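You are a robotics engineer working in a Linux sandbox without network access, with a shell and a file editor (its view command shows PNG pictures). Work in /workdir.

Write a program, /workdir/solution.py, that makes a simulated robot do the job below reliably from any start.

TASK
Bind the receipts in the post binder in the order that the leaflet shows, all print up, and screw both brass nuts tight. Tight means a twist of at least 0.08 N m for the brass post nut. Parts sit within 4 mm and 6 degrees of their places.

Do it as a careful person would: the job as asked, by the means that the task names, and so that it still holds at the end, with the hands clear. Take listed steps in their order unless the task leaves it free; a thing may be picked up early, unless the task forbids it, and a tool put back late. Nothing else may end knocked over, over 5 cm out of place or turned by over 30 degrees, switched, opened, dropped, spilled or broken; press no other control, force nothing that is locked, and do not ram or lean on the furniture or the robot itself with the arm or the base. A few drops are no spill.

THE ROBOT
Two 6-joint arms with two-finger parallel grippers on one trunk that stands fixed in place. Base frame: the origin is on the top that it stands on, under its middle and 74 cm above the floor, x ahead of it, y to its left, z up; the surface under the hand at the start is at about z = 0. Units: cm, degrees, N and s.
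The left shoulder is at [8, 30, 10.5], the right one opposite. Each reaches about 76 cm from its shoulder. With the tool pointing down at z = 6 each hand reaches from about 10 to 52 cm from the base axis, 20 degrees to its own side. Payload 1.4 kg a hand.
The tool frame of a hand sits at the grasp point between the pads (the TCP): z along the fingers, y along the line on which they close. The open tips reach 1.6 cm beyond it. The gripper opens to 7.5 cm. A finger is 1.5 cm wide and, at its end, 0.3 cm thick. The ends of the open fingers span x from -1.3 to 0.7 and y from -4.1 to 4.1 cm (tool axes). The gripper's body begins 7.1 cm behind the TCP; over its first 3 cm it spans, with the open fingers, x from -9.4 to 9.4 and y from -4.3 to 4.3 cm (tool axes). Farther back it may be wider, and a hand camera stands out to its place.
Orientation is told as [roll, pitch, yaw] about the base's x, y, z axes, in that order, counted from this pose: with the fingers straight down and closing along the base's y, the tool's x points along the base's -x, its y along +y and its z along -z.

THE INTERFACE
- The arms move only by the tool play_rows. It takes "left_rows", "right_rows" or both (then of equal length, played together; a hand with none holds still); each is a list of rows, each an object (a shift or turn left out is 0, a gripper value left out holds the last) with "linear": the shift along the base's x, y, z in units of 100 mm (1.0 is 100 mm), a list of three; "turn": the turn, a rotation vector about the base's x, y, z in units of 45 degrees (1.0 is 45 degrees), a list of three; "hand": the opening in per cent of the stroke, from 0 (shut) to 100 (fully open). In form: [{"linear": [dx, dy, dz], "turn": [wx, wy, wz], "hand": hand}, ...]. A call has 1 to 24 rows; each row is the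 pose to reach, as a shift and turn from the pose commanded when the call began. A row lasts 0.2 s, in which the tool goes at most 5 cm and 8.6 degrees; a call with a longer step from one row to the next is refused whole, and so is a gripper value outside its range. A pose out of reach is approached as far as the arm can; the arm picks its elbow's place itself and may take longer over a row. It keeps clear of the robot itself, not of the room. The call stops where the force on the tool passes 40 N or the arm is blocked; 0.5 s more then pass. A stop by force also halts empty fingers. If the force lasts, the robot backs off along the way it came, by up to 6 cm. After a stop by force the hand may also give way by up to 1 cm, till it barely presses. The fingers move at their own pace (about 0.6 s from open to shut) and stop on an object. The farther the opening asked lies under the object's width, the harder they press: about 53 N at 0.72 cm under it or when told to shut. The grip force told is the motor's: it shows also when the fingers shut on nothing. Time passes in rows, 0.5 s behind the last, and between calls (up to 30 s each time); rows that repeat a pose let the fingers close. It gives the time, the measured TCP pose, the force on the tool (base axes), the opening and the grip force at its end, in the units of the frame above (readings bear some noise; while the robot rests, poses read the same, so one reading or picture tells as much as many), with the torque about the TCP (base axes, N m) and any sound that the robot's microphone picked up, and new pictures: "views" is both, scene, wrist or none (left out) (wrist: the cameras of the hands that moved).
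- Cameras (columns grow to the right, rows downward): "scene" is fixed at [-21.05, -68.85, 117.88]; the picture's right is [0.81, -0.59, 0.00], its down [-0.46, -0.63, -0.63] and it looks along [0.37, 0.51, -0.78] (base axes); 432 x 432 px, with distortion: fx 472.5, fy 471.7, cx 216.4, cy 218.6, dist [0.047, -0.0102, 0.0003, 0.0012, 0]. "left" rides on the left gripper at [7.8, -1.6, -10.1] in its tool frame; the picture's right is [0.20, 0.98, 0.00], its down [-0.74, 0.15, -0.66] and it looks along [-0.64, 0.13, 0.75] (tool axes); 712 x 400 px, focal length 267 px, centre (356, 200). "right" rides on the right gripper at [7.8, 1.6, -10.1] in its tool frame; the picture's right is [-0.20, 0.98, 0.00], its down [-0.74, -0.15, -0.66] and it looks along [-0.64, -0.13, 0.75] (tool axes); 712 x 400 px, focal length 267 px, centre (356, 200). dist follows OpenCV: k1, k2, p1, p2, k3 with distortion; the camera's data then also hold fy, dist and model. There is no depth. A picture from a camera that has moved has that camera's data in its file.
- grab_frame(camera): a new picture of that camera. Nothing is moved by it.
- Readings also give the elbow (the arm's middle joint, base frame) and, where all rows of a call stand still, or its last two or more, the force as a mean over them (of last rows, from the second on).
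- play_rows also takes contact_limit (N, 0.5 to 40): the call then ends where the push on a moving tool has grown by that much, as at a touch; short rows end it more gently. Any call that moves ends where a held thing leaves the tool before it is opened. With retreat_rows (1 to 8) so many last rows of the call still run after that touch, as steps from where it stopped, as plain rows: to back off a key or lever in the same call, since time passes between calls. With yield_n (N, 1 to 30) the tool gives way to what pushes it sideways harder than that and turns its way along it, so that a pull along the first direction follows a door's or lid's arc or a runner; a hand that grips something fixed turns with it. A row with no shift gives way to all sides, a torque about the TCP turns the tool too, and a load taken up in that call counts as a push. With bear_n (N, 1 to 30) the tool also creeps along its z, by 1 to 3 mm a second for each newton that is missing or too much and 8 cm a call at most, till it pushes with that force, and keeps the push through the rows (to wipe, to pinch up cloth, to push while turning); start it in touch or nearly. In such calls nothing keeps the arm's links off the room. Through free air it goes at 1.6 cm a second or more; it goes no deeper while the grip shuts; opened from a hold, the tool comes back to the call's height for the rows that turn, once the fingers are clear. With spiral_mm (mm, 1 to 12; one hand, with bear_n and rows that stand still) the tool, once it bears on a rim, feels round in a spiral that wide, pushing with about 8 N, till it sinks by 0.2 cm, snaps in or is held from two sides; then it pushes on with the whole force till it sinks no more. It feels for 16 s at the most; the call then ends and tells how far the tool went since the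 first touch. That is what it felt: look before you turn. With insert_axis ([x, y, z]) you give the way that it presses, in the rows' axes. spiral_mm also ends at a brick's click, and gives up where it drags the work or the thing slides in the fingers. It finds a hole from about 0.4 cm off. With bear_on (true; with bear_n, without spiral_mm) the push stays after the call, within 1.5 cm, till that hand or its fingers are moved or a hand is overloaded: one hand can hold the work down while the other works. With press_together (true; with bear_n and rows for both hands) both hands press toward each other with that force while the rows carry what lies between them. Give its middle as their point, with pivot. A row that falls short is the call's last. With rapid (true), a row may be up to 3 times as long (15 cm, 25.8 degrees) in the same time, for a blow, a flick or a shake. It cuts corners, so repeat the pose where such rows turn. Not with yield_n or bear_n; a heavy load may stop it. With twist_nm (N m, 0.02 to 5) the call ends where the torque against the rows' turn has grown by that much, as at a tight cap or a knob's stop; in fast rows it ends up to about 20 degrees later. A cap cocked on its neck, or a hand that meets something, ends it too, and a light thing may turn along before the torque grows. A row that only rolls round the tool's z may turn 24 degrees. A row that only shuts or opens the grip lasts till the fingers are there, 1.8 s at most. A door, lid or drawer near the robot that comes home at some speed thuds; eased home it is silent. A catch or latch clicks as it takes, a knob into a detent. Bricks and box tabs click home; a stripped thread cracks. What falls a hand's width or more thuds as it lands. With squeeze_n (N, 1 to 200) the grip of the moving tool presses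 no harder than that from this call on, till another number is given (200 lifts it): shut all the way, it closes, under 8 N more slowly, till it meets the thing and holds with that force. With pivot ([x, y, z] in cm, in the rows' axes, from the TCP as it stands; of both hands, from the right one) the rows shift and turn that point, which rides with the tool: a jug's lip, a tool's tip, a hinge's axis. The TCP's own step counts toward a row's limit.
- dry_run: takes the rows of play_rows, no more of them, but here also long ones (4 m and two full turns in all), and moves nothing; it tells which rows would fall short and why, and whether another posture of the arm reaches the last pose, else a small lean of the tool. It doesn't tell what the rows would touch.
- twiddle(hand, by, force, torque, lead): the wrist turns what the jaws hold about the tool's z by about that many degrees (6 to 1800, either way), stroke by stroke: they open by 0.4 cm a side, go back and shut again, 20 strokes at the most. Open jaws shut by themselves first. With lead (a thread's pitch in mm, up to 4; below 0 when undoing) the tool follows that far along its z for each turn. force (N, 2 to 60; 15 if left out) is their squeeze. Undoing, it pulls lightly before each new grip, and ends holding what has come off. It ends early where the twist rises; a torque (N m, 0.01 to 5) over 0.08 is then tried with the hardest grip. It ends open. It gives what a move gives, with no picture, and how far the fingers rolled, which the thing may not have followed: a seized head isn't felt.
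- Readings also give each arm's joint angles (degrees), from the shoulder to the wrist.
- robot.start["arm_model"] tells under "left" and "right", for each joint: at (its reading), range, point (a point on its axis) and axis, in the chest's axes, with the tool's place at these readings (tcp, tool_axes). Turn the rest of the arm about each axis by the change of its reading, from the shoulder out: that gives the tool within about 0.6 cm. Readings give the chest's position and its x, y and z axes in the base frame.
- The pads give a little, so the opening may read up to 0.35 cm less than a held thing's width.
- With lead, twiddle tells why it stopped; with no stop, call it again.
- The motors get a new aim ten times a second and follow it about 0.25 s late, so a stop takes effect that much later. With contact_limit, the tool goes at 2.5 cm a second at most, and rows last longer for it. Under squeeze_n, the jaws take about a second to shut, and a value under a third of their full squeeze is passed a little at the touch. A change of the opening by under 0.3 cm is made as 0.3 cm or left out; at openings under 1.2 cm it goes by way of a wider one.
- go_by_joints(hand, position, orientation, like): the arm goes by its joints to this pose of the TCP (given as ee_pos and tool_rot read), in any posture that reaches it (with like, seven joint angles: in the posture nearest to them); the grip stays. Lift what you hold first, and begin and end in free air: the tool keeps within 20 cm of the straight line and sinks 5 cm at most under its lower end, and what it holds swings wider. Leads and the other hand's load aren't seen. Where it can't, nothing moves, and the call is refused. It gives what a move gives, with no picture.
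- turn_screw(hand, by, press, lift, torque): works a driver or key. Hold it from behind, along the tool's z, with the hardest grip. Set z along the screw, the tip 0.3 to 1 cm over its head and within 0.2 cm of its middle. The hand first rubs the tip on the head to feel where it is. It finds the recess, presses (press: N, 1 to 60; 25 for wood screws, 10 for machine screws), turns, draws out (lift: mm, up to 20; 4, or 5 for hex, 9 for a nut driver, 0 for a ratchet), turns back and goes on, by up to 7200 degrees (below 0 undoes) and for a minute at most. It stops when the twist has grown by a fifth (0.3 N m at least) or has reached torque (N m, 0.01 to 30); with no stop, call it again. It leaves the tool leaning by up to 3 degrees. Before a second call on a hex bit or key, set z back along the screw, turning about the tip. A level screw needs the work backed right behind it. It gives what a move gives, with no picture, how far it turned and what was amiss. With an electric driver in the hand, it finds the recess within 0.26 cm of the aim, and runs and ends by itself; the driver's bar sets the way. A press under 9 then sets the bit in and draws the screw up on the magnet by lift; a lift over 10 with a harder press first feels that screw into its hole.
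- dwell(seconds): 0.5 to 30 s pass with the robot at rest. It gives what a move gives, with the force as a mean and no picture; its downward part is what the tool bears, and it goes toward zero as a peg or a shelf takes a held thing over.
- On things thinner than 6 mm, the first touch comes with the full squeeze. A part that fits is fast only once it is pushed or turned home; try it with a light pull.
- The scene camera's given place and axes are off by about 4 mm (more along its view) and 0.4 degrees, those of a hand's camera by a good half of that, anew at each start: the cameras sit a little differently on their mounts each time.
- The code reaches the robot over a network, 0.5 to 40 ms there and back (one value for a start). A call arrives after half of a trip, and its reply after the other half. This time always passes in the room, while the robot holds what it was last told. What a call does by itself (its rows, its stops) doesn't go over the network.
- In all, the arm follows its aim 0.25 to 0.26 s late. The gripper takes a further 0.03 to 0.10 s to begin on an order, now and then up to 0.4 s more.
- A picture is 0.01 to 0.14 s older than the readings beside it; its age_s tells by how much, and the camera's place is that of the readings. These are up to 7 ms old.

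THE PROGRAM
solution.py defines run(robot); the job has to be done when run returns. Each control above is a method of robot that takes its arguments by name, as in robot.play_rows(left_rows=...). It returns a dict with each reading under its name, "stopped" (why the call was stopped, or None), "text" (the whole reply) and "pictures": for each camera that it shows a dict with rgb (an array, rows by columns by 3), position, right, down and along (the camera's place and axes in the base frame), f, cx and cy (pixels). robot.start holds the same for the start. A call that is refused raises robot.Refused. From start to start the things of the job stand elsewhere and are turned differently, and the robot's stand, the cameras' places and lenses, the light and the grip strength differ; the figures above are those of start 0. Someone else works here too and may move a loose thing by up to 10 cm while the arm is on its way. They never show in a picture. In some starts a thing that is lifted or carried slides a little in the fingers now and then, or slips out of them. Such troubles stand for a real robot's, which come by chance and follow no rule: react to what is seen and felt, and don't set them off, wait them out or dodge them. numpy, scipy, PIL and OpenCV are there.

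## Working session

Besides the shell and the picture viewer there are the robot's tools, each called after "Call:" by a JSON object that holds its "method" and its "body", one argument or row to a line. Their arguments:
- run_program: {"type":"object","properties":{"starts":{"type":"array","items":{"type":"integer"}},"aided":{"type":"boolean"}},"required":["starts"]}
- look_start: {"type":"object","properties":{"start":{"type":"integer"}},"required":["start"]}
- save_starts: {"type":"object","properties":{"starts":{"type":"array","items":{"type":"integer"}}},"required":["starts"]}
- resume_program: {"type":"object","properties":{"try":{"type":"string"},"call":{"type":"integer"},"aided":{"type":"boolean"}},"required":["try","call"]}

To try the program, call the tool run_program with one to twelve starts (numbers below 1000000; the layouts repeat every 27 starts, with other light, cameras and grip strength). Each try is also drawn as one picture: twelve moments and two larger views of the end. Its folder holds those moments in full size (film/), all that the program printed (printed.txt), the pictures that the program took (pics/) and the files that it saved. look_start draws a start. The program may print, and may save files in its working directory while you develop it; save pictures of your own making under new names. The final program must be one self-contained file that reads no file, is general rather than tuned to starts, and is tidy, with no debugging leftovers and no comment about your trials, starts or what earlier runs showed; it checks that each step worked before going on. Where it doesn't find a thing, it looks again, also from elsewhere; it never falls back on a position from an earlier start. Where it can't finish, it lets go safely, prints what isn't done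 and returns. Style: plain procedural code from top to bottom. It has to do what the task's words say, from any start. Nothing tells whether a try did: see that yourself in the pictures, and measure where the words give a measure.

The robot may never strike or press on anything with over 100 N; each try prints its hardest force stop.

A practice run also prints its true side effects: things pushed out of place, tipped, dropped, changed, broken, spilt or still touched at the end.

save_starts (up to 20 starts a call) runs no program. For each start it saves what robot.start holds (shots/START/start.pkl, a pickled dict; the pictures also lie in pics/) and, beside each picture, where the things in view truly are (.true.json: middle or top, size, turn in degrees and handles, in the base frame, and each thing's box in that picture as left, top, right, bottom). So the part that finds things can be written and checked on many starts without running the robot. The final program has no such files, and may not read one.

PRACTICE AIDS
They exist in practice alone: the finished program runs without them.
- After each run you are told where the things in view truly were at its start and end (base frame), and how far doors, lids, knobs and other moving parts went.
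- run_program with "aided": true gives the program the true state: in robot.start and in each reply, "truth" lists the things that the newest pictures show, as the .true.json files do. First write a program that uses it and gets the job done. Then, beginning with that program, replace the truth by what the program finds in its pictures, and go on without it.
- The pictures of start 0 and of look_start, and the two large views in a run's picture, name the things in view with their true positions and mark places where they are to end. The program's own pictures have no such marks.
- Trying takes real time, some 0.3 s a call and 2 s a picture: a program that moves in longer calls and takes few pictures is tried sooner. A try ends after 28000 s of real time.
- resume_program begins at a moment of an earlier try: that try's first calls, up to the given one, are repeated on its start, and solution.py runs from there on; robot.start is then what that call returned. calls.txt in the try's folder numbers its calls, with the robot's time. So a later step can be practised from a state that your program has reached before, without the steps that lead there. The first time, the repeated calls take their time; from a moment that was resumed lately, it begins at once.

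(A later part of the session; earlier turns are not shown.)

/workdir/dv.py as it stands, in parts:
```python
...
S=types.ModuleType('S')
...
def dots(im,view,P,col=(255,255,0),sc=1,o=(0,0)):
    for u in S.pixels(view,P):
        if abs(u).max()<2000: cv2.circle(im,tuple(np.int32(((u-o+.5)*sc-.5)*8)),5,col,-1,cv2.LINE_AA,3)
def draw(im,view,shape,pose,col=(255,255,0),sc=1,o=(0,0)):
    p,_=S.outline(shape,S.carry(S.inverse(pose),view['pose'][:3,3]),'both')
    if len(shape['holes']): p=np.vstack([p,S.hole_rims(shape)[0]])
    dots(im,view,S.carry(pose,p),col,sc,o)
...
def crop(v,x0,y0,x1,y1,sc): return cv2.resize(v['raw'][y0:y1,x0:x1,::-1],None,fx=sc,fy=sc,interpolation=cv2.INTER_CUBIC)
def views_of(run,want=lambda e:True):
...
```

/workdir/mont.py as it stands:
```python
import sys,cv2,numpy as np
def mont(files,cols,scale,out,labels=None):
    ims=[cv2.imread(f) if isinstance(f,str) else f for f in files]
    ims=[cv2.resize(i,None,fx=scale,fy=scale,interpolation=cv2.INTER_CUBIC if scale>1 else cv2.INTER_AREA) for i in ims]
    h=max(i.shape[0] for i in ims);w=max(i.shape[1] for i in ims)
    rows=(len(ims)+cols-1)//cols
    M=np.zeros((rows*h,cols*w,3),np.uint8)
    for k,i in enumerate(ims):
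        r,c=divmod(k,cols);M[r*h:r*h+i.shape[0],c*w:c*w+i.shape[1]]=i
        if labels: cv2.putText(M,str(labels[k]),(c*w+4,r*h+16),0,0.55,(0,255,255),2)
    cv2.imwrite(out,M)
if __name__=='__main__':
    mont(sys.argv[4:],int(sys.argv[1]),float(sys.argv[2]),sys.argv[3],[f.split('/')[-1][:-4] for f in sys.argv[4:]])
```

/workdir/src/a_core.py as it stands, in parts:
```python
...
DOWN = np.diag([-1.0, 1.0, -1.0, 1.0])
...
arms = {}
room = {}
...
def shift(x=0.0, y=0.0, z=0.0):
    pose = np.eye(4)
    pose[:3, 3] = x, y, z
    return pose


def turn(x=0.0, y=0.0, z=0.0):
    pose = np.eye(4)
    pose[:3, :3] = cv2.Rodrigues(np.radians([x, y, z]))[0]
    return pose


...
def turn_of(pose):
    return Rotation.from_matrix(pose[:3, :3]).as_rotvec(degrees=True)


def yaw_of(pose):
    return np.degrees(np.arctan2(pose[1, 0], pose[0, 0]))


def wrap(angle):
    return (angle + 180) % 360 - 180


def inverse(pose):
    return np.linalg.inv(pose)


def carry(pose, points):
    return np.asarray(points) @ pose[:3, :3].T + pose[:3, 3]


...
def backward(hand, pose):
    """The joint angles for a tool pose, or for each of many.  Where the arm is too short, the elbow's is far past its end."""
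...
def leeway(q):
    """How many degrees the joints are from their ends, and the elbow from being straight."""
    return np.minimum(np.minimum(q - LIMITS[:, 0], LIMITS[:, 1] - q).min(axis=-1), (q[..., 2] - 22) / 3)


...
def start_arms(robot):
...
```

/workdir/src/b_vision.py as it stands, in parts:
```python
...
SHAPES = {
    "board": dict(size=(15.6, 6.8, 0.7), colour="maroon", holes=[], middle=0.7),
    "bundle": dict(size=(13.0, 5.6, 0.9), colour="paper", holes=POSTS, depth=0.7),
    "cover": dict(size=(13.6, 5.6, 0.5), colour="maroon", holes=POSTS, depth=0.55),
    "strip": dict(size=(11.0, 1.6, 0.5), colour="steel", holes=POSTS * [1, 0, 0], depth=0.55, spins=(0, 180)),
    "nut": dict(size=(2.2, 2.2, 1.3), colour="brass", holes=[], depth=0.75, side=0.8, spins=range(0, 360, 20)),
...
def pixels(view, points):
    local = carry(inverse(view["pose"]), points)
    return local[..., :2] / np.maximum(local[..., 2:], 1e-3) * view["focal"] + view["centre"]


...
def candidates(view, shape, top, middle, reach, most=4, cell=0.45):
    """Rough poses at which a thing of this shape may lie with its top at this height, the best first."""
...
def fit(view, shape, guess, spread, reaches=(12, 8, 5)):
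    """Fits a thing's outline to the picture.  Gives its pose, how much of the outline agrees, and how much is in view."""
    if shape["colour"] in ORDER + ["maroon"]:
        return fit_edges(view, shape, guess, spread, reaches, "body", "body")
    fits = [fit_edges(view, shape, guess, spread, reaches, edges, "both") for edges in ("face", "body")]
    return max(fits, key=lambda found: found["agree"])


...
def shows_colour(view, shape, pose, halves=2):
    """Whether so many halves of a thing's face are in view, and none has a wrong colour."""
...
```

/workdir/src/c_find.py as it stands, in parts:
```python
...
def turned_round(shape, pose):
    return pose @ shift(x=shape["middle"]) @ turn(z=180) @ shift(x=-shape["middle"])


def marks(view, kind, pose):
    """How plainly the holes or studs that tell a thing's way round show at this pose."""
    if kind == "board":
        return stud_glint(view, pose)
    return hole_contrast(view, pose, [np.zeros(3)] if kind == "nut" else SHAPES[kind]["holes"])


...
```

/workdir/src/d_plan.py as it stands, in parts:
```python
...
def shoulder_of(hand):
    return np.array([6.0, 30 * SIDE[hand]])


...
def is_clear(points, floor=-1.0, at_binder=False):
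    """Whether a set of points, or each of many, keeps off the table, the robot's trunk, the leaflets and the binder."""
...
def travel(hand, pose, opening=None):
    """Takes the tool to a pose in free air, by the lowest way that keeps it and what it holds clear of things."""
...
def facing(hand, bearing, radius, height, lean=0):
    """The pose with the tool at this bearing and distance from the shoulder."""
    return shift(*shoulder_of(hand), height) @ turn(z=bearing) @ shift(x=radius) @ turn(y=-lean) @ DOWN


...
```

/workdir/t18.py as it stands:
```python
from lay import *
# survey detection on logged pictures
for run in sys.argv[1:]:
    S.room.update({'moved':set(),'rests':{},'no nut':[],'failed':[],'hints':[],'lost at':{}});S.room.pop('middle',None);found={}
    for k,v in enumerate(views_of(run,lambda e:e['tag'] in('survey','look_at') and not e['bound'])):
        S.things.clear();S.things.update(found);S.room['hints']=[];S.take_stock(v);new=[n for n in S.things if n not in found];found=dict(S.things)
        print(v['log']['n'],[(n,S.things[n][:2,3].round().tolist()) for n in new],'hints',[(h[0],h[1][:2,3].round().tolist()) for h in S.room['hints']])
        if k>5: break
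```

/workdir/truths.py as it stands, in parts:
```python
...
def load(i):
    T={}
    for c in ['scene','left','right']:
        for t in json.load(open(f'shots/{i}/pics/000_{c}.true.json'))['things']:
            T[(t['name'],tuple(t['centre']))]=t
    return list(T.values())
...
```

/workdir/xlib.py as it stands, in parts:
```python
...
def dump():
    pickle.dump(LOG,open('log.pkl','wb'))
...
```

```bash
cd /workdir
./nt 018_start32 0 130 16 200; python3 t18.py 018_start32 018_start30 018_start51 | cut -c1-330
```

```text
[7] board 1
[48] surveyed 17 ['yellow card'] 106 s cpu 18
[48] == plan green card left straight lean 0 along -0 [-0. -0. 0.2] [0. 0. 0.] from [12.79 60.96 1.5 ] [ 0. 0. 21.26]
[50] top board ag 0.82 seen 1.00 d [-0.03 0.37 -0.19] [-1.11 1.63 -0.4 ] T[32.5, 27.4] y-90.0 t0 z[0.0, 8.3] 
[53] top board ag 0.80 seen 0.86 d [ 0.19 -0.32 -0.11] [ 0.48 2.42 -0.82] T[32.5, 27.4] y-90.0 t0 z[0.0, 8.3] 
[53] studs [ 2.75 -5.25 0. -3.5 ] [0.17 0.66] [-0.25 -0.06 -0.06 0. ]
[56] close green card [ 0.34 -0.43 0.03] [ 0. 0. -0.49] T[14.9, 61.0] y23.0 t0 z[1.3, 1.5]
[58] gripped [-0.08 -0.01 -0.12] F [-1.9, -0.3, 3.1] T [-0.11, -0.23, -0.05] w 5.49 g 50.1
[60] held green card ag 0.90 seen 0.76 d [-0.05 -0.2 -0.03] [-0.47 -0.03 0.13] T[15.0, 60.7] y22.0 t0 z[5.6, 5.9] 
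[62] held green card ag 0.87 seen 0.76 d [-0.01 -0. 0.03] [ 0.19 -0.12 -0.08] T[32.5, 26.8] y-90.0 t2 z[10.0, 10.7] 
[65] dip [0.09 0.04] exp [ 0.07 -0.01] gap 0.53 first -0.20 sunk -0.20 
[67] held green card ag 0.92 seen 0.76 d [-0.01 0. -0.01] [ 0.06 -1.91 -0.08] T[32.8, 26.9] y-90.0 t2 z[9.3, 9.8] 
[69] dip [ 0.01 -0.07] exp [ 0.07 -0.01] gap 0.46 first -0.19 sunk -0.19 
[71] held green card ag 0.93 seen 0.77 d [-0.01 -0. -0. ] [ 0.15 -1.54 -0.05] T[32.7, 26.8] y-89.0 t2 z[9.4, 9.9] 
[73] dip [ 0.12 -0.04] exp [ 0.07 -0.01] gap 0.57 first -0.14 sunk -0.14 
[75] held green card ag 0.94 seen 0.77 d [-0.01 -0. 0.01] [ 0.01 -1.99 0.04] T[32.9, 26.9] y-90.0 t2 z[9.3, 9.9] 
7 [('board', [31.0, 28.0]), ('yellow bundle', [40.0, 12.0]), ('red card', [45.0, 43.0]), ('strip', [39.0, 31.0])] hints [('board', [28.0, 32.0]), ('board', [27.0, 22.0]), ('bundle', [49.0, 12.0]), ('bundle', [50.0, 4.0]), ('orange card', [45.0, 51.0]), ('cover', [27.0, 22.0]), ('cover', [29.0, 32.0])]
10 [('green bundle', [46.0, -2.0]), ('first nut', [49.0, -15.0]), ('second nut', [59.0, 1.0])] hints [('green card', [43.0, -2.0]), ('bundle', [42.0, -6.0]), ('bundle', [41.0, 12.0])]
12 [] hints []
14 [('cover', [46.0, 60.0])] hints [('green card', [13.0, 62.0]), ('orange card', [44.0, 51.0]), ('bundle', [25.0, 53.0])]
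16 [('green card', [13.0, 61.0])] hints []
19 [('blue bundle', [33.0, -5.0]), ('orange bundle', [16.0, 11.0])] hints [('bundle', [9.0, 12.0]), ('bundle', [42.0, 15.0])]
22 [] hints [('bundle', [54.0, 41.0]), ('bundle', [20.0, 48.0])]
7 [('blue bundle', [38.0, -30.0])] hints [('board', [32.0, 6.0]), ('board', [60.0, -8.0]), ('board', [33.0, 13.0]), ('bundle', [17.0, -10.0]), ('bundle', [60.0, 3.0]), ('bundle', [57.0, 7.0]), ('bundle', [57.0, 14.0]), ('cover', [32.0, 7.0]), ('cover', [58.0, -5.0]), ('cover', [32.0, 12.0])]
10 [('first nut', [57.0, -21.0])] hints [('bundle', [59.0, 9.0]), ('bundle', [64.0, 13.0]), ('bundle', [55.0, 18.0]), ('bundle', [56.0, 2.0]), ('bundle', [69.0, -7.0]), ('cover', [57.0, -3.0])]
13 [('board', [32.0, 8.0]), ('yellow bundle', [46.0, -8.0]), ('green bundle', [44.0, -15.0]), ('red card', [46.0, 27.0])] hints [('bundle', [41.0, -11.0]), ('bundle', [49.0, -12.0]), ('bundle', [42.0, -4.0])]
16 [('red bundle', [54.0, -33.0]), ('strip', [42.0, 4.0])] hints [('bundle', [45.0, -7.0]), ('bundle', [36.0, -14.0]), ('cover', [27.0, 1.0])]
19 [('orange card', [45.0, 36.0]), ('cover', [46.0, 45.0])] hints []
22 [('orange bundle', [16.0, -10.0])] hints [('bundle', [41.0, -11.0]), ('bundle', [41.0, -3.0])]
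25 [] hints [('green card', [24.0, 40.0])]
7 [('strip', [51.0, 11.0])] hints [('board', [61.0, -2.0]), ('bundle', [52.0, -19.0]), ('bundle', [56.0, -16.0]), ('bundle', [58.0, 20.0]), ('cover', [60.0, -2.0])]
10 [('yellow bundle', [34.0, -11.0]), ('first nut', [17.0, -20.0])] hints [('board', [31.0, 6.0]), ('bundle', [59.0, 4.0]), ('bundle', [54.0, 0.0]), ('bundle', [54.0, 14.0]), ('red card', [44.0, 22.0]), ('cover', [30.0, 6.0]), ('cover', [59.0, -0.0]), ('cover', [55.0, -4.0])]
12 [('orange bundle', [34.0, -11.0]), ('red card', [44.0, 24.0])] hints [('board', [31.0, 6.0]), ('board', [35.0, 1.0]), ('board', [29.0, 12.0]), ('bundle', [40.0, -5.0]), ('bundle', [48.0, -18.0]), ('bundle', [49.0, -23.0]), ('cover', [33.0, 3.0]), ('cover', [30.0, 7.0]), ('cover', [28.0, 13.0])]
14 [] hints [('board', [63.0, -2.0]), ('green card', [51.0, -21.0]), ('bundle', [48.0, -20.0]), ('bundle', [58.0, 4.0]), ('cover', [31.0, 6.0]), ('cover', [59.0, -1.0]), ('cover', [27.0, 2.0])]
17 [] hints [('bundle', [16.0, -1.0]), ('bundle', [20.0, -4.0]), ('bundle', [36.0, -6.0])]
20 [] hints [('board', [31.0, 7.0]), ('bundle', [45.0, 57.0]), ('bundle', [54.0, 8.0]), ('bundle', [54.0, 20.0]), ('bundle', [39.0, 57.0]), ('bundle', [54.0, 14.0]), ('cover', [30.0, 9.0]), ('cover', [42.0, 41.0]), ('cover', [27.0, 14.0]), ('cover', [39.0, 36.0])]
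23 [('green bundle', [52.0, -20.0])] hints [('bundle', [53.0, -33.0])]
```

```bash
cd /workdir; cat > t21.py <<'EOF'
from dv import *
ims=[]
for run,n,yb in (('018_start32',53,27.4),('018_start44',67,37.4),('018_start51',10,7.4),('018_start51',12,7.4)):
  for v in views_of(run,lambda e:e['n']==n):
    sh=S.SHAPES['board'];c=S.candidates(v,sh,.7,np.array([32.5,yb,0]),6,1)[0]
    if abs(S.wrap(S.yaw_of(c)+90))>90: c=S.turned_round(sh,c)
    f=S.fit(v,sh,c,[1,1,.7,2,2,5]);print(run,n,f['pose'][:3,3],S.turn_of(S.turn(z=90)@f['pose']),f['agree'],f['seen'],S.marks(v,'board',f['pose']),S.shows_colour(v,sh,f['pose']))
    u=S.pixels(v,f['pose'][:3,3]).astype(int);x0,y0=np.clip(u-[110,125],0,[712-220,400-250])
    im=crop(v,x0,y0,x0+220,y0+250,3);draw(im,v,sh,f['pose'],sc=3,o=(x0,y0));dots(im,v,S.carry(f['pose'],S.POSTS+[0,0,7.6]),(0,0,255),3,(x0,y0));ims.append(im)
mont(ims,2,1,'v/a.png')
EOF
python3 t21.py
```

```text
018_start32 53 [31.42 27.18  0.59] [ 0.5   2.4  -1.92] 0.8045112781954887 0.8636363636363636 0.05128634 True
018_start44 67 [32.98 36.98  0.88] [ 0.22 -0.15 -2.58] 0.7163120567375887 0.9155844155844156 0.99788857 True
018_start51 10 [30.57  7.33  0.64] [-2.46  0.51  1.45] 0.926605504587156 0.7077922077922078 0.5259949 True
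018_start51 12 [30.8   7.6   1.05] [-0.36 -1.03  0.86] 0.9527027027027027 0.961038961038961 0.0 True
```

View /workdir/v/a.png

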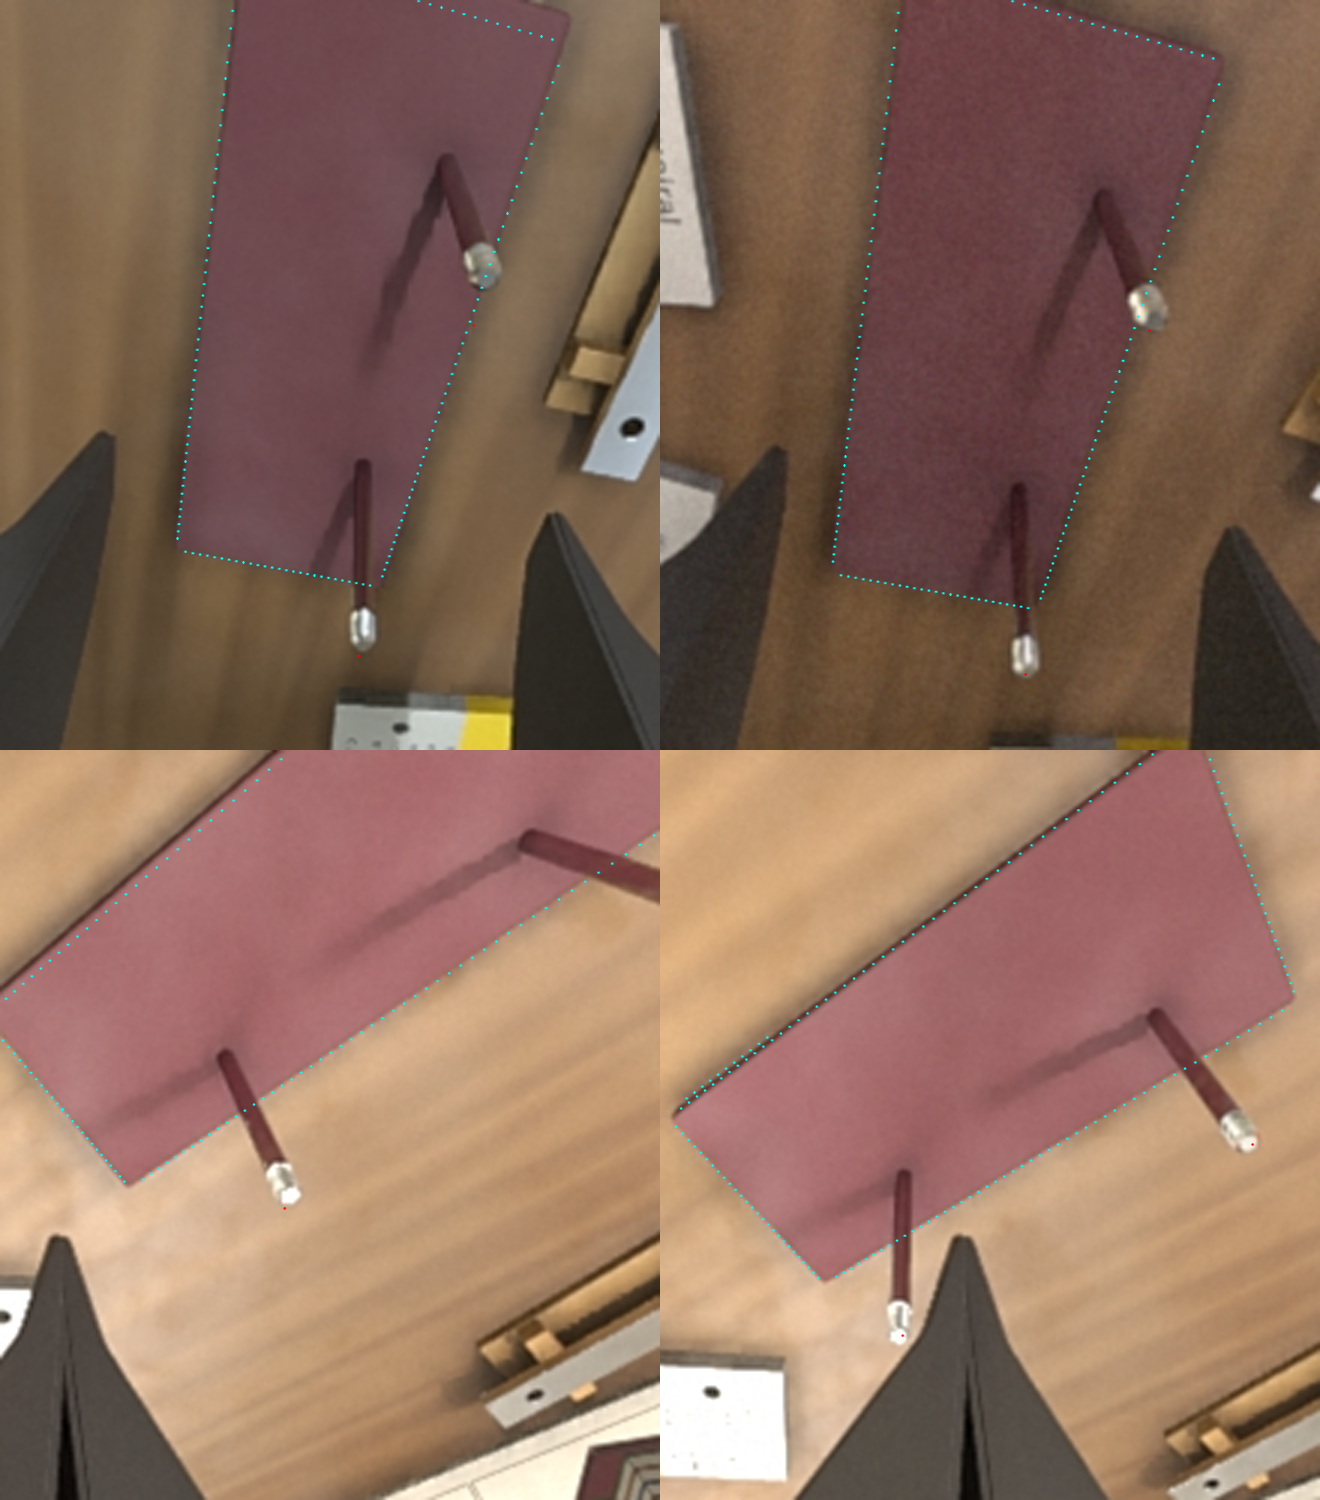

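```bash
cd /workdir; grep -h '!!' runs/018*/notes.txt | grep -v "None \['stops so far[^,]*, [^,]*'\]" | sed 's/ [0-9]*s\]/]/; s/  */ /g' | cut -c1-420 | awk '{k=substr($0,index($0,"!!"),75); if(!(k in s)){s[k]=1; print}}' | head -14; grep -c '!!' runs/018*/notes.txt | tr '\n' ' '
```

```text
[56] !! play_rows stopped in row 5 (right hand): the held thing left the tool; the commanded pose is now the measured one ['stopped in row 5 (right hand): the held thing left the tool; the commanded pose is now the measured one']
[180] !! play_rows stopped in row 7 (right hand): the arm was blocked; the commanded pose is now the measured one ['the right forearm leant on something, up to 13 N', 'stops so far: 1', 'stopped in row 7 (right hand): the arm was blocked; the commanded pose is now the measured one']
[181] !! play_rows None ['stops so far: 1']
[191] !! play_rows None ['the right forearm leant on something, up to 9 N', 'stops so far: 1']
[192] !! play_rows None ['the right forearm leant on something, up to 5 N', 'stops so far: 1']
runs/018_start27/notes.txt:412 runs/018_start29/notes.txt:0 runs/018_start30/notes.txt:0 runs/018_start32/notes.txt:0 runs/018_start38/notes.txt:0 runs/018_start41/notes.txt:0 runs/018_start44/notes.txt:0 runs/018_start51/notes.txt:0 
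```

```bash
cd /workdir; ./nt 018_start44 250 330 22 200; ./nt 018_start41 100 400 14 200; ./nt 018_start27 165 195 12 220; ls runs/018_start41 | grep state | tr '\n' ' '
```

```text
[250] held red card ag 0.84 seen 0.74 d [-0.11 0.18 -0.02] [ 0.74 0.3 -0.35] T[46.7, 53.7] y1.0 t0 z[5.7, 5.9] 
[252] held red card ag 0.94 seen 0.74 d [-0.03 -0.01 0.06] [-0.23 0.2 -0.02] T[32.2, 37.4] y-90.0 t1 z[10.6, 11.0] 
[255] dip [ 0.12 -0.01] exp [0.06 0.02] gap 0.57 first 1.10 sunk 2.30 
[256] lowered [-0.02 0.01 0.11] F [6.5, 2.5, 0.9] T [-0.13, 0.02, -0.03] w 5.47 g 57.8
[259] top red card ag 0.92 seen 0.79 d [-0.23 -0.09 0.25] [0.43 1.46 0.56] T[32.5, 37.4] y-90.0 t0 z[3.9, 4.1] T[32.4, 37.4] y-90.0 t0 z[0.0, 8.3]
[259] studs [-2.25 2.25 -1.25 -1.25] [0.55 0.71] [ 0.18 -0.03 -0.18 -0.25]
[259] == relay red bundle left straight lean -10 along 5 [22. 19.29 0.9 ] [ 0. 0. -40.] from [19.21 29.54 0.9 ] [ 0. 0. -11.11]
[263] close red bundle [-0.56 0.6 -0.02] [0. 0. 0.39] T[18.8, 30.0] y-8.0 t0 z[0.0, 0.9]
[267] gripped [-0.17 -0.32 0.31] F [2.2, -1.8, 6.5] T [0.02, 0.02, -0.04] w 0.0 g 44.1
[267] TROUBLE red bundle the fingers missed it
[269] == relay red bundle left straight lean -20 along 3 [18. 29.29 0.9 ] [ -0. -0. -100.] from [18.78 30.24 0.88] [ 0. 0. -10.72]
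[272] close red bundle [-0.68 1.06 0.01] [0. 0. 5.33] T[18.4, 31.3] y-3.0 t0 z[0.0, 0.9]
[272] TROUBLE red bundle another grip is needed
[275] == relay red bundle left straight lean -20 along 3 [18. 31.29 0.9 ] [ 0. 0. 100.] from [18.31 31.4 0.89] [ 0. 0. -5.39]
[278] close red bundle [ 0.01 -0.05 0.03] [0. 0. 0.19] T[18.4, 31.3] y-3.0 t0 z[0.0, 0.9]
[280] gripped [-0.05 0.04 0.01] F [0.6, 1.0, 3.6] T [-0.19, 0.0, 0.01] w 5.49 g 58.4
[282] held red bundle ag 0.35 seen 0.54 d [0.06 0.28 0.44] [-1.29 -0.23 1. ] T[18.1, 32.2] y-15.0 t1 z[4.4, 5.5] 
[286] == plan red bundle left flip lean -0 along 0 [0. 0. 4.4] [ 0. -0. -0.] from [18. 31.29 0.9 ] [ 0. 0. 100.]
[289] top red card ag 0.96 seen 1.00 d [-0.1 -0.47 -0.32] [ 0.68 0.99 -0.04] T[32.5, 37.4] y-90.0 t0 z[3.9, 4.1] T[32.4, 37.4] y-90.0 t0 z[0.0, 8.3]
[289] studs [ 1.75 -1.25 1.25 -2.75] [0.65 0.56] [ 0.15 -0.07 -0. 0.42]
[292] top red card ag 0.92 seen 0.98 d [-0.13 0.09 -0. ] [ 0.2 0.08 -0.51] T[32.5, 37.4] y-90.0 t0 z[3.9, 4.1] T[32.4, 37.4] y-90.0 t0 z[0.0, 8.3]
[292] studs [ 1.75 -1.25 1.5 -3. ] [0.65 0.54] [ 0.16 -0.07 0.01 0.35]
[102] top green card ag 0.97 seen 1.00 d [-0.45 0.26 0.36] [ 1.39 0.01 -0.81] T[32.4, -22.7] y-90.0 t0 z[0.7, 0.9] T[32.4, -22.6] y-90.0 t0 z[0.0, 8.3]
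[102] studs [ 1. -0.25 1.5 -1.25] [0.71 0.49] [ 0.05 -0.09 0.03 -0.12]
[106] close green bundle [-0.2 -0.06 -0. ] [0. 0. 0.14] T[44.0, -44.8] y73.0 t0 z[0.0, 0.9]
[108] gripped [-0.13 -0.03 0. ] F [-1.0, -0.9, 3.7] T [0.16, -0.12, 0.06] w 5.49 g 53.3
[110] held green bundle ag 0.92 seen 0.89 d [-0.03 0.09 -0.05] [ 0.08 0.28 -0.1 ] T[43.8, -44.6] y74.0 t1 z[3.7, 4.8] 
[113] held green bundle ag 0.81 seen 0.88 d [0.11 0. 0.03] [0.29 0.46 0.08] T[32.5, -22.0] y-90.0 t1 z[10.5, 11.6] 
[118] dip [ 0.07 -0.05] exp [0.06 0.01] gap 0.72 first 1.04 sunk 2.25 
[119] lowered [-0.1 0.06 0.22] F [7.7, 0.5, 0.8] T [0.04, 0.05, 0.12] w 5.49 g 52.7
[122] top green bundle ag 0.96 seen 0.93 d [0.07 0.03 0.16] [ 1.09 -0.13 -0.06] T[32.4, -22.0] y-90.0 t0 z[0.9, 1.8] T[32.4, -22.6] y-90.0 t0 z[0.0, 8.3]
[122] studs [ 0. -0.75 0.75 -1. ] [0.65 0.59] [ 0.03 -0.03 -0.03 -0.25]
[122] == relay orange card right straight lean 32 along -1 [ 20. -37.6 0.2] [ 0. 0. 20.] from [48.09 2.41 1.5 ] [0. 0. 0.16]
[126] close orange card [0.33 0.22 0.01] [ 0. 0. -0.51] T[47.2, 1.8] y0.0 t0 z[1.3, 1.5]
[128] gripped [ 0.04 0.1 -0.02] F [1.8, -0.3, 4.8] T [0.06, 0.21, 0.13] w 5.49 g 53.3
[130] held orange card ag 0.99 seen 0.74 d [-0.08 0.14 0.01] [ 0.87 -0.2 -0.09] T[46.9, 1.7] y0.0 t1 z[4.4, 4.9] 
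[165] held blue card ag 0.87 seen 0.73 d [-0.04 0.16 0. ] [-0.36 0.1 0.04] T[26.6, 22.7] y8.0 t0 z[5.7, 6.0] 
[167] held blue card ag 1.00 seen 0.73 d [-0.01 0. 0.02] [ 0.31 -0. -0.16] T[32.3, 2.4] y-91.0 t0 z[10.6, 10.9] 
[170] dip [ 0.08 -0.03] exp [ 0.05 -0.06] gap 0.73 first 1.16 sunk 2.35 
[171] lowered [-0.07 0.06 -0.16] F [6.0, -7.7, 2.3] T [0.02, 0.07, -0.04] w 5.47 g 53.1
[174] top blue card ag 0.95 seen 0.89 d [-0.18 -0.16 0.05] [-0.43 -0.81 -0.01] T[32.4, 2.5] y-90.0 t0 z[2.9, 3.1] T[32.4, 2.5] y-90.0 t0 z[0.0, 8.3]
[174] studs [-0.25 3.25 0.5 1. ] [0.66 0.67] [ 0.16 0.06 -0.06 0.12]
[178] draw in blue bundle [ 65.41 -25.17 1.65] [ 1.3 -31.98 4.52] [-9.7 -2.44 0. ] [0. 0. 0.]
[180] !! play_rows stopped in row 7 (right hand): the arm was blocked; the commanded pose is now the measured one ['the right forearm leant on something, up to 13 N', 'stops so far: 1', 'stopped in row 7 (right hand): th
[180] TROUBLE blue bundle a move was stopped
[189] draw in blue bundle [ 65.32 -25.11 1.65] [ 1.32 -31.98 4.59] [-9.69 -2.46 0. ] [0. 0. 0.]
[191] !! play_rows None ['the right forearm leant on something, up to 9 N', 'stops so far: 1']
[192] !! play_rows None ['the right forearm leant on something, up to 5 N', 'stops so far: 1']
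state_122.pkl state_137.pkl state_221.pkl state_301.pkl state_383.pkl state_469.pkl state_548.pkl state_626.pkl state_70.pkl state_98.pkl 
```

```bash
cd /workdir; ./nt 018_start41 130 137 8 200; ./nt 018_start44 293 330 22 130 | grep -v -E "top|studs"; cat > s4.py <<'EOF'
def run(robot):
    print(robot.start['text'])
    start_arms(robot)
    for h in arms: print(h, arms[h]['q'])
    for c in ('scene','left','right'): robot.grab_frame(camera=c)
EOF
./mk s4.py
```

```text
[130] held orange card ag 0.99 seen 0.74 d [-0.08 0.14 0.01] [ 0.87 -0.2 -0.09] T[46.9, 1.7] y0.0 t1 z[4.4, 4.9] 
[133] TROUBLE orange card a move was stopped
[137] TROUBLE in recover a move was stopped
[298] == plan red bundle left straight lean 0 along -0 [0. 0. 4.4] [ 0. -0. -0.] from [18. 31.29 0.9 ] [ 0. 0. 100.]
[307] == plan red bundle left flip lean 8 along 0 [ 0. -0. 4.4] [ 0. -0. 0.] from [18. 31.29 0.9 ] [ 0. 0. 100.]
[315] == plan red bundle left straight lean -10 along 0 [0. 0. 4.4] [ 0. -0. -0.] from [18. 31.29 0.9 ] [ 0. 0. 100.]
[323] end 688 s cpu 47 7
```

Call:
{"method": "resume_program", "body": {
  "try": "018_start27",
  "call": 192
}}

```text
start 27: the program ran to its end; ended at 384 s after 3 calls; force stops 0; side effects: none; picture: runs/024_start27/film.png
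truly, at the start (base frame, cm): green tab card middle [24.2, 39.5, 1.4], turned 9.0 degrees; green banded receipt bundle middle [39.1, -38.7, 0.5], turned 35.0 degrees; orange tab card middle [47.6, 31.4, 1.4], turned -11.0 degrees; orange banded receipt bundle middle [22.5, -25.1, 0.5], turned 23.0 degrees; blue tab card middle [26.8, 22.5, 1.4], turned 9.0 degrees; blue banded receipt bundle middle [61.9, -27.4, 0.5], turned 103.0 degrees; red tab card middle [46.0, 23.0, 1.4], turned -11.0 degrees; red banded receipt bundle middle [17.6, 0.3, 0.5], turned -56.0 degrees; yellow tab card middle [25.5, 31.0, 1.4], turned 9.0 degrees; yellow banded receipt bundle middle [41.6, -14.4, 0.5], turned 10.0 degrees; binder front cover middle [48.5, 40.0, 1.6], turned -11.0 degrees; steel clamp strip middle [49.0, -3.0, 1.6], turned -117.0 degrees; brass post nut middle [45.6, -24.4, 0.7], turned -151.0 degrees; brass post nut middle [37.8, -26.4, 0.7], turned -145.0 degrees; card rest middle [46.9, 31.6, 0.7], turned -101.0 degrees; card rest middle [24.8, 30.9, 0.7], turned -81.0 degrees
truly, at the end (base frame, cm): blue tab card middle [32.4, 2.5, 3.0], turned -90.0 degrees; blue banded receipt bundle middle [54.2, -29.2, 0.5], turned 103.0 degrees; red tab card middle [46.0, 23.0, 1.4], turned -11.0 degrees; red banded receipt bundle middle [17.6, 0.3, 0.5], turned -56.0 degrees; yellow tab card middle [25.5, 31.0, 1.4], turned 9.0 degrees; binder front cover middle [48.5, 40.0, 1.6], turned -11.0 degrees; steel clamp strip middle [49.0, -3.0, 1.6], turned -117.0 degrees; small black stamp middle [23.0, 51.5, 2.9], turned -83.0 degrees; small orange stamp middle [23.0, 58.5, 2.9], turned -90.0 degrees; small red stamp middle [30.5, 51.5, 2.9], turned -83.0 degrees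; card rest middle [24.8, 30.9, 0.7], turned -81.0 degrees; small blue stamp middle [30.5, 58.5, 2.9], turned -90.0 degrees; small green stamp middle [23.0, 65.5, 2.9], turned -97.0 degrees; bar rest middle [49.0, -3.0, 0.7], turned -117.0 degrees; small yellow stamp middle [30.5, 65.5, 2.9], turned -97.0 degrees; small stamp wheel middle [45.0, 55.5, 1.5], turned -70.0 degrees
time_s: 383.6
left_ee_pos: [17.66, 45.87, 12.75]
left_tool_rot: [-2.1, -2.0, 57.2]
left_ft_force: [-0.2, -0.3, 0.2]
left_torque: [-0.02, 0.05, 0.06]
left_gripper_width: 7.49
left_grasp_force: 0.1
left_joint angles: [-55.7, -8.7, 0.0, 111.8, 74.9, 87.9, 1.5]
left_elbow: [4.91, 28.31, 36.6]
right_ee_pos: [57.26, -27.78, 2.57]
right_tool_rot: [-2.1, -35.6, 5.7]
right_ft_force: [11.2, 1.1, 0.9]
right_torque: [0.0, 0.1, -0.15]
right_gripper_width: 0.0
right_grasp_force: 37.0
right_joint angles: [2.8, 34.2, 0.0, 87.3, 22.9, 90.5, -2.3]
right_elbow: [22.83, -29.2, 32.31]
right joints allow a turn about the tool's z of: [120.0, -110.0]
the right forearm leant on something, up to 5 N
chest position: [0.01, 0.01, 10.49]
chest axes: [[1.0, 0.0, 0.0], [0.0, 1.0, 0.0], [0.0, 0.0, 1.0]]
stops so far: 1
left [-55.75  -8.73 111.78  74.9   87.95   1.45]
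right [ 2.82 34.22 87.25 22.88 90.42 -2.34]
```

```bash
cd /workdir; grep -E "^right|lean" runs/024*/printed.txt | cut -c1-250 | head -20; python3 -c "
from mont import mont
import glob,cv2,numpy as np
f=sorted(glob.glob('runs/024*/pics/*.png'),key=lambda x:int(x.split('/')[-1].split('_')[0]))[-3:]
print(f);a=cv2.resize(cv2.imread(f[0])[100:380,150:430],(800,800),interpolation=cv2.INTER_CUBIC);b=np.vstack([cv2.imread(f[1]),cv2.imread(f[2])]);cv2.imwrite('v/a.png',np.hstack([a,b]))"
```

```text
right_ee_pos: [57.26, -27.78, 2.57]
right_tool_rot: [-2.1, -35.6, 5.7]
right_ft_force: [11.2, 1.1, 0.9]
right_torque: [0.0, 0.1, -0.15]
right_gripper_width: 0.0
right_grasp_force: 37.0
right_joint angles: [2.8, 34.2, 0.0, 87.3, 22.9, 90.5, -2.3]
right_elbow: [22.83, -29.2, 32.31]
right joints allow a turn about the tool's z of: [120.0, -110.0]
the right forearm leant on something, up to 5 N
right [ 2.82 34.22 87.25 22.88 90.42 -2.34]
['runs/024_start27/pics/232_scene.png', 'runs/024_start27/pics/233_left.png', 'runs/024_start27/pics/234_right.png']
```

View /workdir/v/a.png

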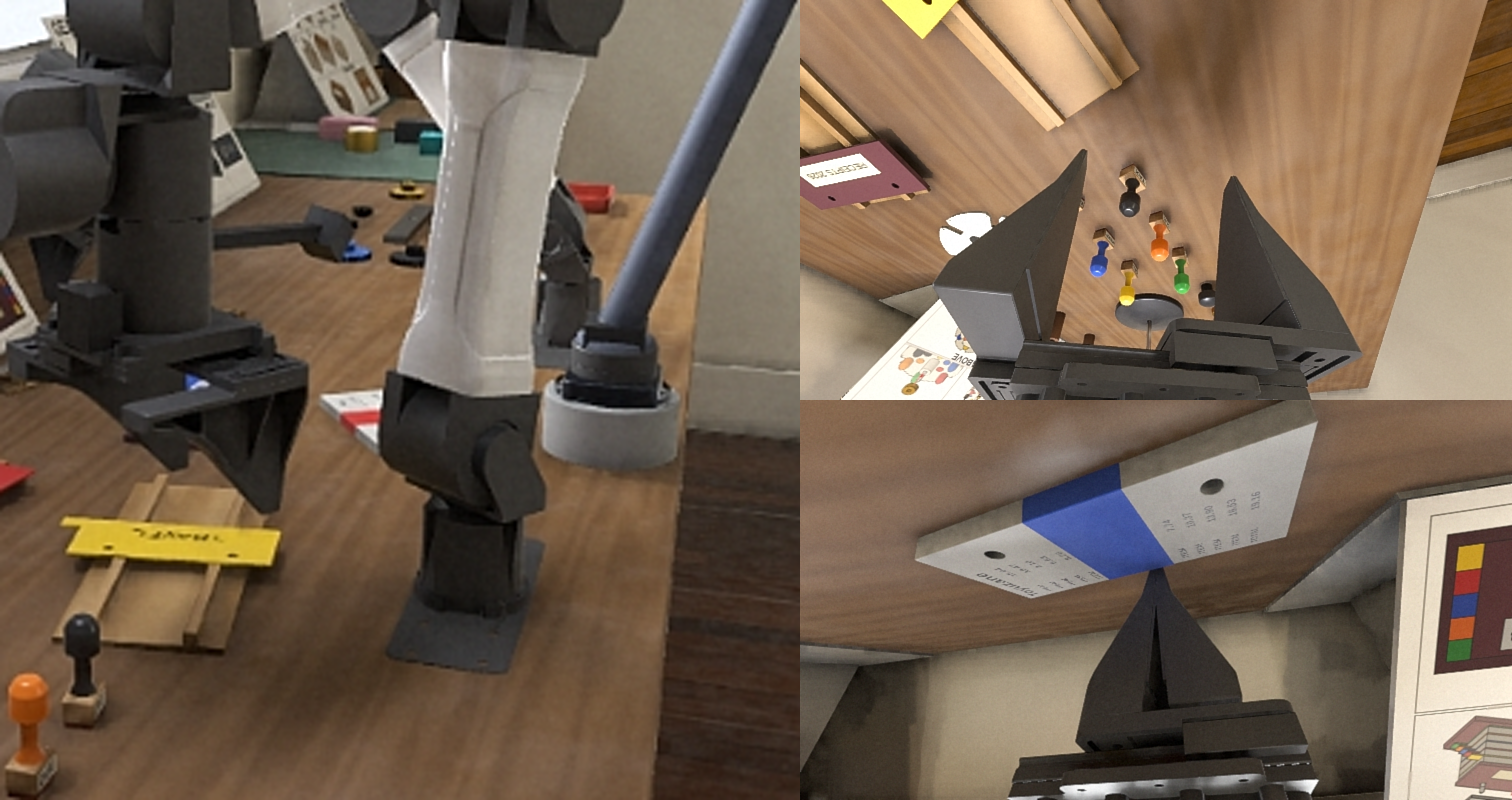

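```bash
cd /workdir; cat > s5.py <<'EOF'
def dry(hand, poses):
    a = arms[hand]['aim']
    rows = [{"linear": ((p - a)[:3, 3] / 10).tolist(), "turn": (turn_of(p @ inverse(a)) / 45).tolist()} for p in poses]
    return room['robot'].dry_run(**{hand + '_rows': rows})
def run(robot):
    start_arms(robot); hand = 'right'; out = []
    travel(hand, facing(hand, 0, 24, 8))
    first = True
    for bearing in (0, 50):
      for z in (1.5, 6, 12):
        for lean in (-20, -10, 0, 16, 32):
            for spin in (0, 30, 60, 90, 112, -60, -112):
                for leanway in ((0, 1) if lean and spin else (0,)):
                    poses = []
                    for r in np.arange(24, 6, -1.0):
                        p = shift(*shoulder_of(hand), z) @ turn(z=bearing) @ shift(x=r)
                        p = p @ (turn(z=spin) @ turn(y=-lean) if leanway else turn(y=-lean) @ turn(z=spin)) @ DOWN
                        if leeway(backward(hand, p)) > 1: poses.append(p)
                    if len(poses) < 2 or bearing and (z != 1.5 or lean not in (0, -10)): continue
                    try: r = dry(hand, poses)
                    except robot.Refused as e: print('refused', e); continue
                    out.append((bearing, z, lean, spin, leanway, poses, r['text']))
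                    if first: print(r['text']); first = False
    pickle.dump(out, open('dry.pkl', 'wb')); print(len(out))
EOF
./mk s5.py
```

```text
(no output)
```

Call:
{"method": "run_program", "body": {
  "starts": [0]
}}

```text
start 0: the program ran to its end; ended at 6 s after 185 calls; force stops 0; side effects: none; picture: runs/025_start0/film.png
truly, at the start (base frame, cm): green tab card middle [24.2, 39.5, 1.4], turned 9.0 degrees; green banded receipt bundle middle [39.1, -38.7, 0.5], turned 35.0 degrees; orange tab card middle [47.6, 31.4, 1.4], turned -11.0 degrees; orange banded receipt bundle middle [22.5, -25.1, 0.5], turned 23.0 degrees; blue tab card middle [26.8, 22.5, 1.4], turned 9.0 degrees; blue banded receipt bundle middle [61.9, -27.4, 0.5], turned 103.0 degrees; red tab card middle [46.0, 23.0, 1.4], turned -11.0 degrees; red banded receipt bundle middle [17.6, 0.3, 0.5], turned -56.0 degrees; yellow tab card middle [25.5, 31.0, 1.4], turned 9.0 degrees; yellow banded receipt bundle middle [41.6, -14.4, 0.5], turned 10.0 degrees; binder front cover middle [48.5, 40.0, 1.6], turned -11.0 degrees; steel clamp strip middle [49.0, -3.0, 1.6], turned -117.0 degrees; brass post nut middle [45.6, -24.4, 0.7], turned -151.0 degrees; brass post nut middle [37.8, -26.4, 0.7], turned -145.0 degrees; card rest middle [46.9, 31.6, 0.7], turned -101.0 degrees; card rest middle [24.8, 30.9, 0.7], turned -81.0 degrees
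truly, at the end (base frame, cm): green tab card middle [24.2, 39.5, 1.4], turned 9.0 degrees; green banded receipt bundle middle [39.1, -38.7, 0.5], turned 35.0 degrees; orange tab card middle [47.6, 31.4, 1.4], turned -11.0 degrees; orange banded receipt bundle middle [22.5, -25.1, 0.5], turned 23.0 degrees; blue tab card middle [26.8, 22.5, 1.4], turned 9.0 degrees; blue banded receipt bundle middle [61.9, -27.4, 0.5], turned 103.0 degrees; red tab card middle [46.0, 23.0, 1.4], turned -11.0 degrees; red banded receipt bundle middle [17.6, 0.3, 0.5], turned -56.0 degrees; yellow tab card middle [25.5, 31.0, 1.4], turned 9.0 degrees; yellow banded receipt bundle middle [41.6, -14.4, 0.5], turned 10.0 degrees; binder front cover middle [48.5, 40.0, 1.6], turned -11.0 degrees; steel clamp strip middle [49.0, -3.0, 1.6], turned -117.0 degrees; brass post nut middle [45.6, -24.4, 0.7], turned -151.0 degrees; brass post nut middle [37.8, -26.4, 0.7], turned -145.0 degrees; card rest middle [46.9, 31.6, 0.7], turned -101.0 degrees; card rest middle [24.8, 30.9, 0.7], turned -81.0 degrees
right hand would fall short: row 13, 14, 15, 16, 17, 18 (row 13: the arm would meet the robot's body; short by 0.4 cm and 0.0 degrees; no clear posture reaches the last pose from here; it does with the tool turned by [-20.0, 21.0, 7.0] degrees about the base axes)
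184
```

```bash
cd /workdir; cat > t22.py <<'EOF'
from dv import *
import re
D=pickle.load(open('runs/025_start0/dry.pkl','rb'))
for b,z,lean,spin,lw,poses,text in D:
    m=re.search(r'\(row (\d+): ([^;]*)',text)
    rs=[np.linalg.norm(p[:2,3]-[6,-30]) for p in poses]
    k=int(m[1])-1 if m else None
    mine=[S.is_clear(S.carry(p,S.BODY),floor=-9) for p in poses]
    f=rs[mine.index(False)] if False in mine else 0
    if (m or f) and spin in(0,30,60,112) and z!=12: print(b,z,'lean',lean,'spin',spin,lw,'fails at',round(rs[k]) if m else None,'last',round(rs[-1]),'mine',round(f),m[2][-14:] if m else '',np.round(S.backward('right',poses[k])[1:4]) if m else '')
EOF
python3 t22.py | head -70
```

```text
0 1.5 lean -20 spin 0 0 fails at 12 last 7 mine 13 e robot's body [  3. 135.  62.]
0 1.5 lean -20 spin 30 0 fails at 11 last 7 mine 14 e robot's body [  0. 138.  62.]
0 1.5 lean -20 spin 30 1 fails at 12 last 7 mine 15 e robot's body [  2. 137.  61.]
0 1.5 lean -20 spin 60 0 fails at 9 last 7 mine 11 e robot's body [ -8. 144.  64.]
0 1.5 lean -20 spin 60 1 fails at 9 last 7 mine 12 e robot's body [-10. 147.  61.]
0 1.5 lean -20 spin 112 0 fails at 11 last 7 mine 11 e robot's body [-14. 145.  69.]
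0 1.5 lean -20 spin 112 1 fails at 14 last 7 mine 12 e robot's body [-21. 154.  54.]
0 1.5 lean -10 spin 0 0 fails at 14 last 7 mine 16 e robot's body [ -3. 136.  57.]
0 1.5 lean -10 spin 30 0 fails at 13 last 7 mine 16 e robot's body [ -7. 139.  57.]
0 1.5 lean -10 spin 30 1 fails at 14 last 7 mine 16 e robot's body [ -5. 138.  56.]
0 1.5 lean -10 spin 60 0 fails at 10 last 7 mine 11 e robot's body [-18. 147.  60.]
0 1.5 lean -10 spin 60 1 fails at 10 last 7 mine 12 e robot's body [-19. 149.  59.]
0 1.5 lean -10 spin 112 0 fails at 12 last 7 mine 11 e robot's body [-23. 149.  64.]
0 1.5 lean -10 spin 112 1 fails at 13 last 7 mine 12 e robot's body [-30. 154.  57.]
0 1.5 lean 0 spin 0 0 fails at 16 last 7 mine 18 e robot's body [ -9. 139.  50.]
0 1.5 lean 0 spin 30 0 fails at 15 last 7 mine 18 e robot's body [-13. 142.  51.]
0 1.5 lean 0 spin 60 0 fails at 11 last 7 mine 12 e robot's body [-27. 150.  57.]
0 1.5 lean 0 spin 112 0 fails at 13 last 7 mine 12 e robot's body [-32. 153.  59.]
0 1.5 lean 16 spin 0 0 fails at 19 last 7 mine 20 e robot's body [-19. 145.  38.]
0 1.5 lean 16 spin 30 0 fails at 18 last 7 mine 20 e robot's body [-23. 148.  39.]
0 1.5 lean 16 spin 30 1 fails at 17 last 7 mine 19 e robot's body [-24. 148.  42.]
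0 1.5 lean 16 spin 60 0 fails at 11 last 7 mine 15 e robot's body [-48. 158.  55.]
0 1.5 lean 16 spin 60 1 fails at 12 last 7 mine 13 e robot's body [-37. 153.  56.]
0 1.5 lean 16 spin 112 0 fails at 15 last 7 mine 14 e robot's body [-46. 160.  51.]
0 1.5 lean 16 spin 112 1 fails at 13 last 7 mine 12 e robot's body [-27. 149.  64.]
0 1.5 lean 32 spin 0 0 fails at 19 last 7 mine 22 e robot's body [-38. 158.  28.]
0 1.5 lean 32 spin 30 0 fails at 18 last 7 mine 22 e robot's body [-42. 160.  31.]
0 1.5 lean 32 spin 30 1 fails at 17 last 7 mine 20 e robot's body [-39. 158.  37.]
0 1.5 lean 32 spin 60 0 fails at 14 last 7 mine 18 e robot's body [-60. 165.  46.]
0 1.5 lean 32 spin 60 1 fails at 12 last 7 mine 13 e robot's body [-39. 156.  60.]
0 1.5 lean 32 spin 112 0 fails at 17 last 7 mine 15 e robot's body [-59. 169.  42.]
0 6 lean -20 spin 0 0 fails at 10 last 7 mine 8 e robot's body [ -6. 133.  74.]
0 6 lean -20 spin 30 0 fails at 8 last 7 mine 10 e robot's body [-12. 137.  75.]
0 6 lean -20 spin 30 1 fails at 10 last 7 mine 9 e robot's body [ -8. 134.  73.]
0 6 lean -20 spin 60 0 fails at 9 last 7 mine 11 e robot's body [-13. 137.  77.]
0 6 lean -20 spin 60 1 fails at 10 last 7 mine 11 e robot's body [-14. 138.  73.]
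0 6 lean -20 spin 112 0 fails at 11 last 7 mine 11 e robot's body [-18. 137.  81.]
0 6 lean -20 spin 112 1 fails at 13 last 7 mine 12 e robot's body [-28. 146.  69.]
0 6 lean -10 spin 0 0 fails at 11 last 7 mine 15 e robot's body [-15. 135.  70.]
0 6 lean -10 spin 30 0 fails at 11 last 7 mine 15 e robot's body [-16. 135.  70.]
0 6 lean -10 spin 30 1 fails at 11 last 7 mine 15 e robot's body [-16. 136.  70.]
0 6 lean -10 spin 60 0 fails at 10 last 7 mine 11 e robot's body [-22. 139.  73.]
0 6 lean -10 spin 60 1 fails at 10 last 7 mine 12 e robot's body [-23. 140.  71.]
0 6 lean -10 spin 112 0 fails at 12 last 7 mine 11 e robot's body [-26. 140.  76.]
0 6 lean -10 spin 112 1 fails at 13 last 7 mine 12 e robot's body [-33. 145.  70.]
0 6 lean 0 spin 0 0 fails at 14 last 7 mine 18 e robot's body [-18. 135.  63.]
0 6 lean 0 spin 30 0 fails at 13 last 7 mine 18 e robot's body [-22. 137.  65.]
0 6 lean 0 spin 60 0 fails at 11 last 7 mine 12 e robot's body [-30. 141.  69.]
0 6 lean 0 spin 112 0 fails at 13 last 7 mine 12 e robot's body [-35. 143.  71.]
0 6 lean 16 spin 0 0 fails at 18 last 7 mine 20 e robot's body [-25. 138.  51.]
0 6 lean 16 spin 30 0 fails at 17 last 7 mine 20 e robot's body [-29. 141.  53.]
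0 6 lean 16 spin 30 1 fails at 15 last 7 mine 19 e robot's body [-33. 142.  57.]
0 6 lean 16 spin 60 0 fails at 13 last 7 mine 15 e robot's body [-43. 147.  61.]
0 6 lean 16 spin 60 1 fails at 12 last 7 mine 13 e robot's body [-38. 144.  67.]
0 6 lean 16 spin 112 0 fails at 15 last 7 mine 14 e robot's body [-47. 150.  62.]
0 6 lean 16 spin 112 1 fails at 13 last 8 mine 12 e robot's body [-30. 140.  76.]
0 6 lean 32 spin 0 0 fails at 21 last 7 mine 22 e robot's body [-35. 146.  36.]
0 6 lean 32 spin 30 0 fails at 20 last 7 mine 22 e robot's body [-38. 148.  38.]
0 6 lean 32 spin 30 1 fails at 18 last 7 mine 20 e robot's body [-39. 147.  46.]
0 6 lean 32 spin 60 0 fails at 14 last 8 mine 18 e robot's body [-59. 154.  55.]
0 6 lean 32 spin 60 1 fails at 13 last 8 mine 13 e robot's body [-38. 145.  69.]
0 6 lean 32 spin 112 0 fails at 15 last 10 mine 15 e robot's body [-64. 159.  60.]
50 1.5 lean -10 spin 0 0 fails at 14 last 7 mine 16 e robot's body [ -3. 136.  57.]
50 1.5 lean -10 spin 30 0 fails at 13 last 7 mine 16 e robot's body [ -7. 139.  57.]
50 1.5 lean -10 spin 30 1 fails at 14 last 7 mine 16 e robot's body [ -5. 138.  56.]
50 1.5 lean -10 spin 60 0 fails at 13 last 7 mine 11 e robot's body [-10. 142.  58.]
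50 1.5 lean -10 spin 60 1 fails at 14 last 7 mine 12 e robot's body [-10. 142.  55.]
50 1.5 lean -10 spin 112 0 fails at 15 last 7 mine 11 e robot's body [-15. 144.  61.]
50 1.5 lean -10 spin 112 1 fails at 18 last 7 mine 12 e robot's body [-17. 147.  50.]
50 1.5 lean 0 spin 0 0 fails at 16 last 7 mine 18 e robot's body [ -9. 139.  50.]
```

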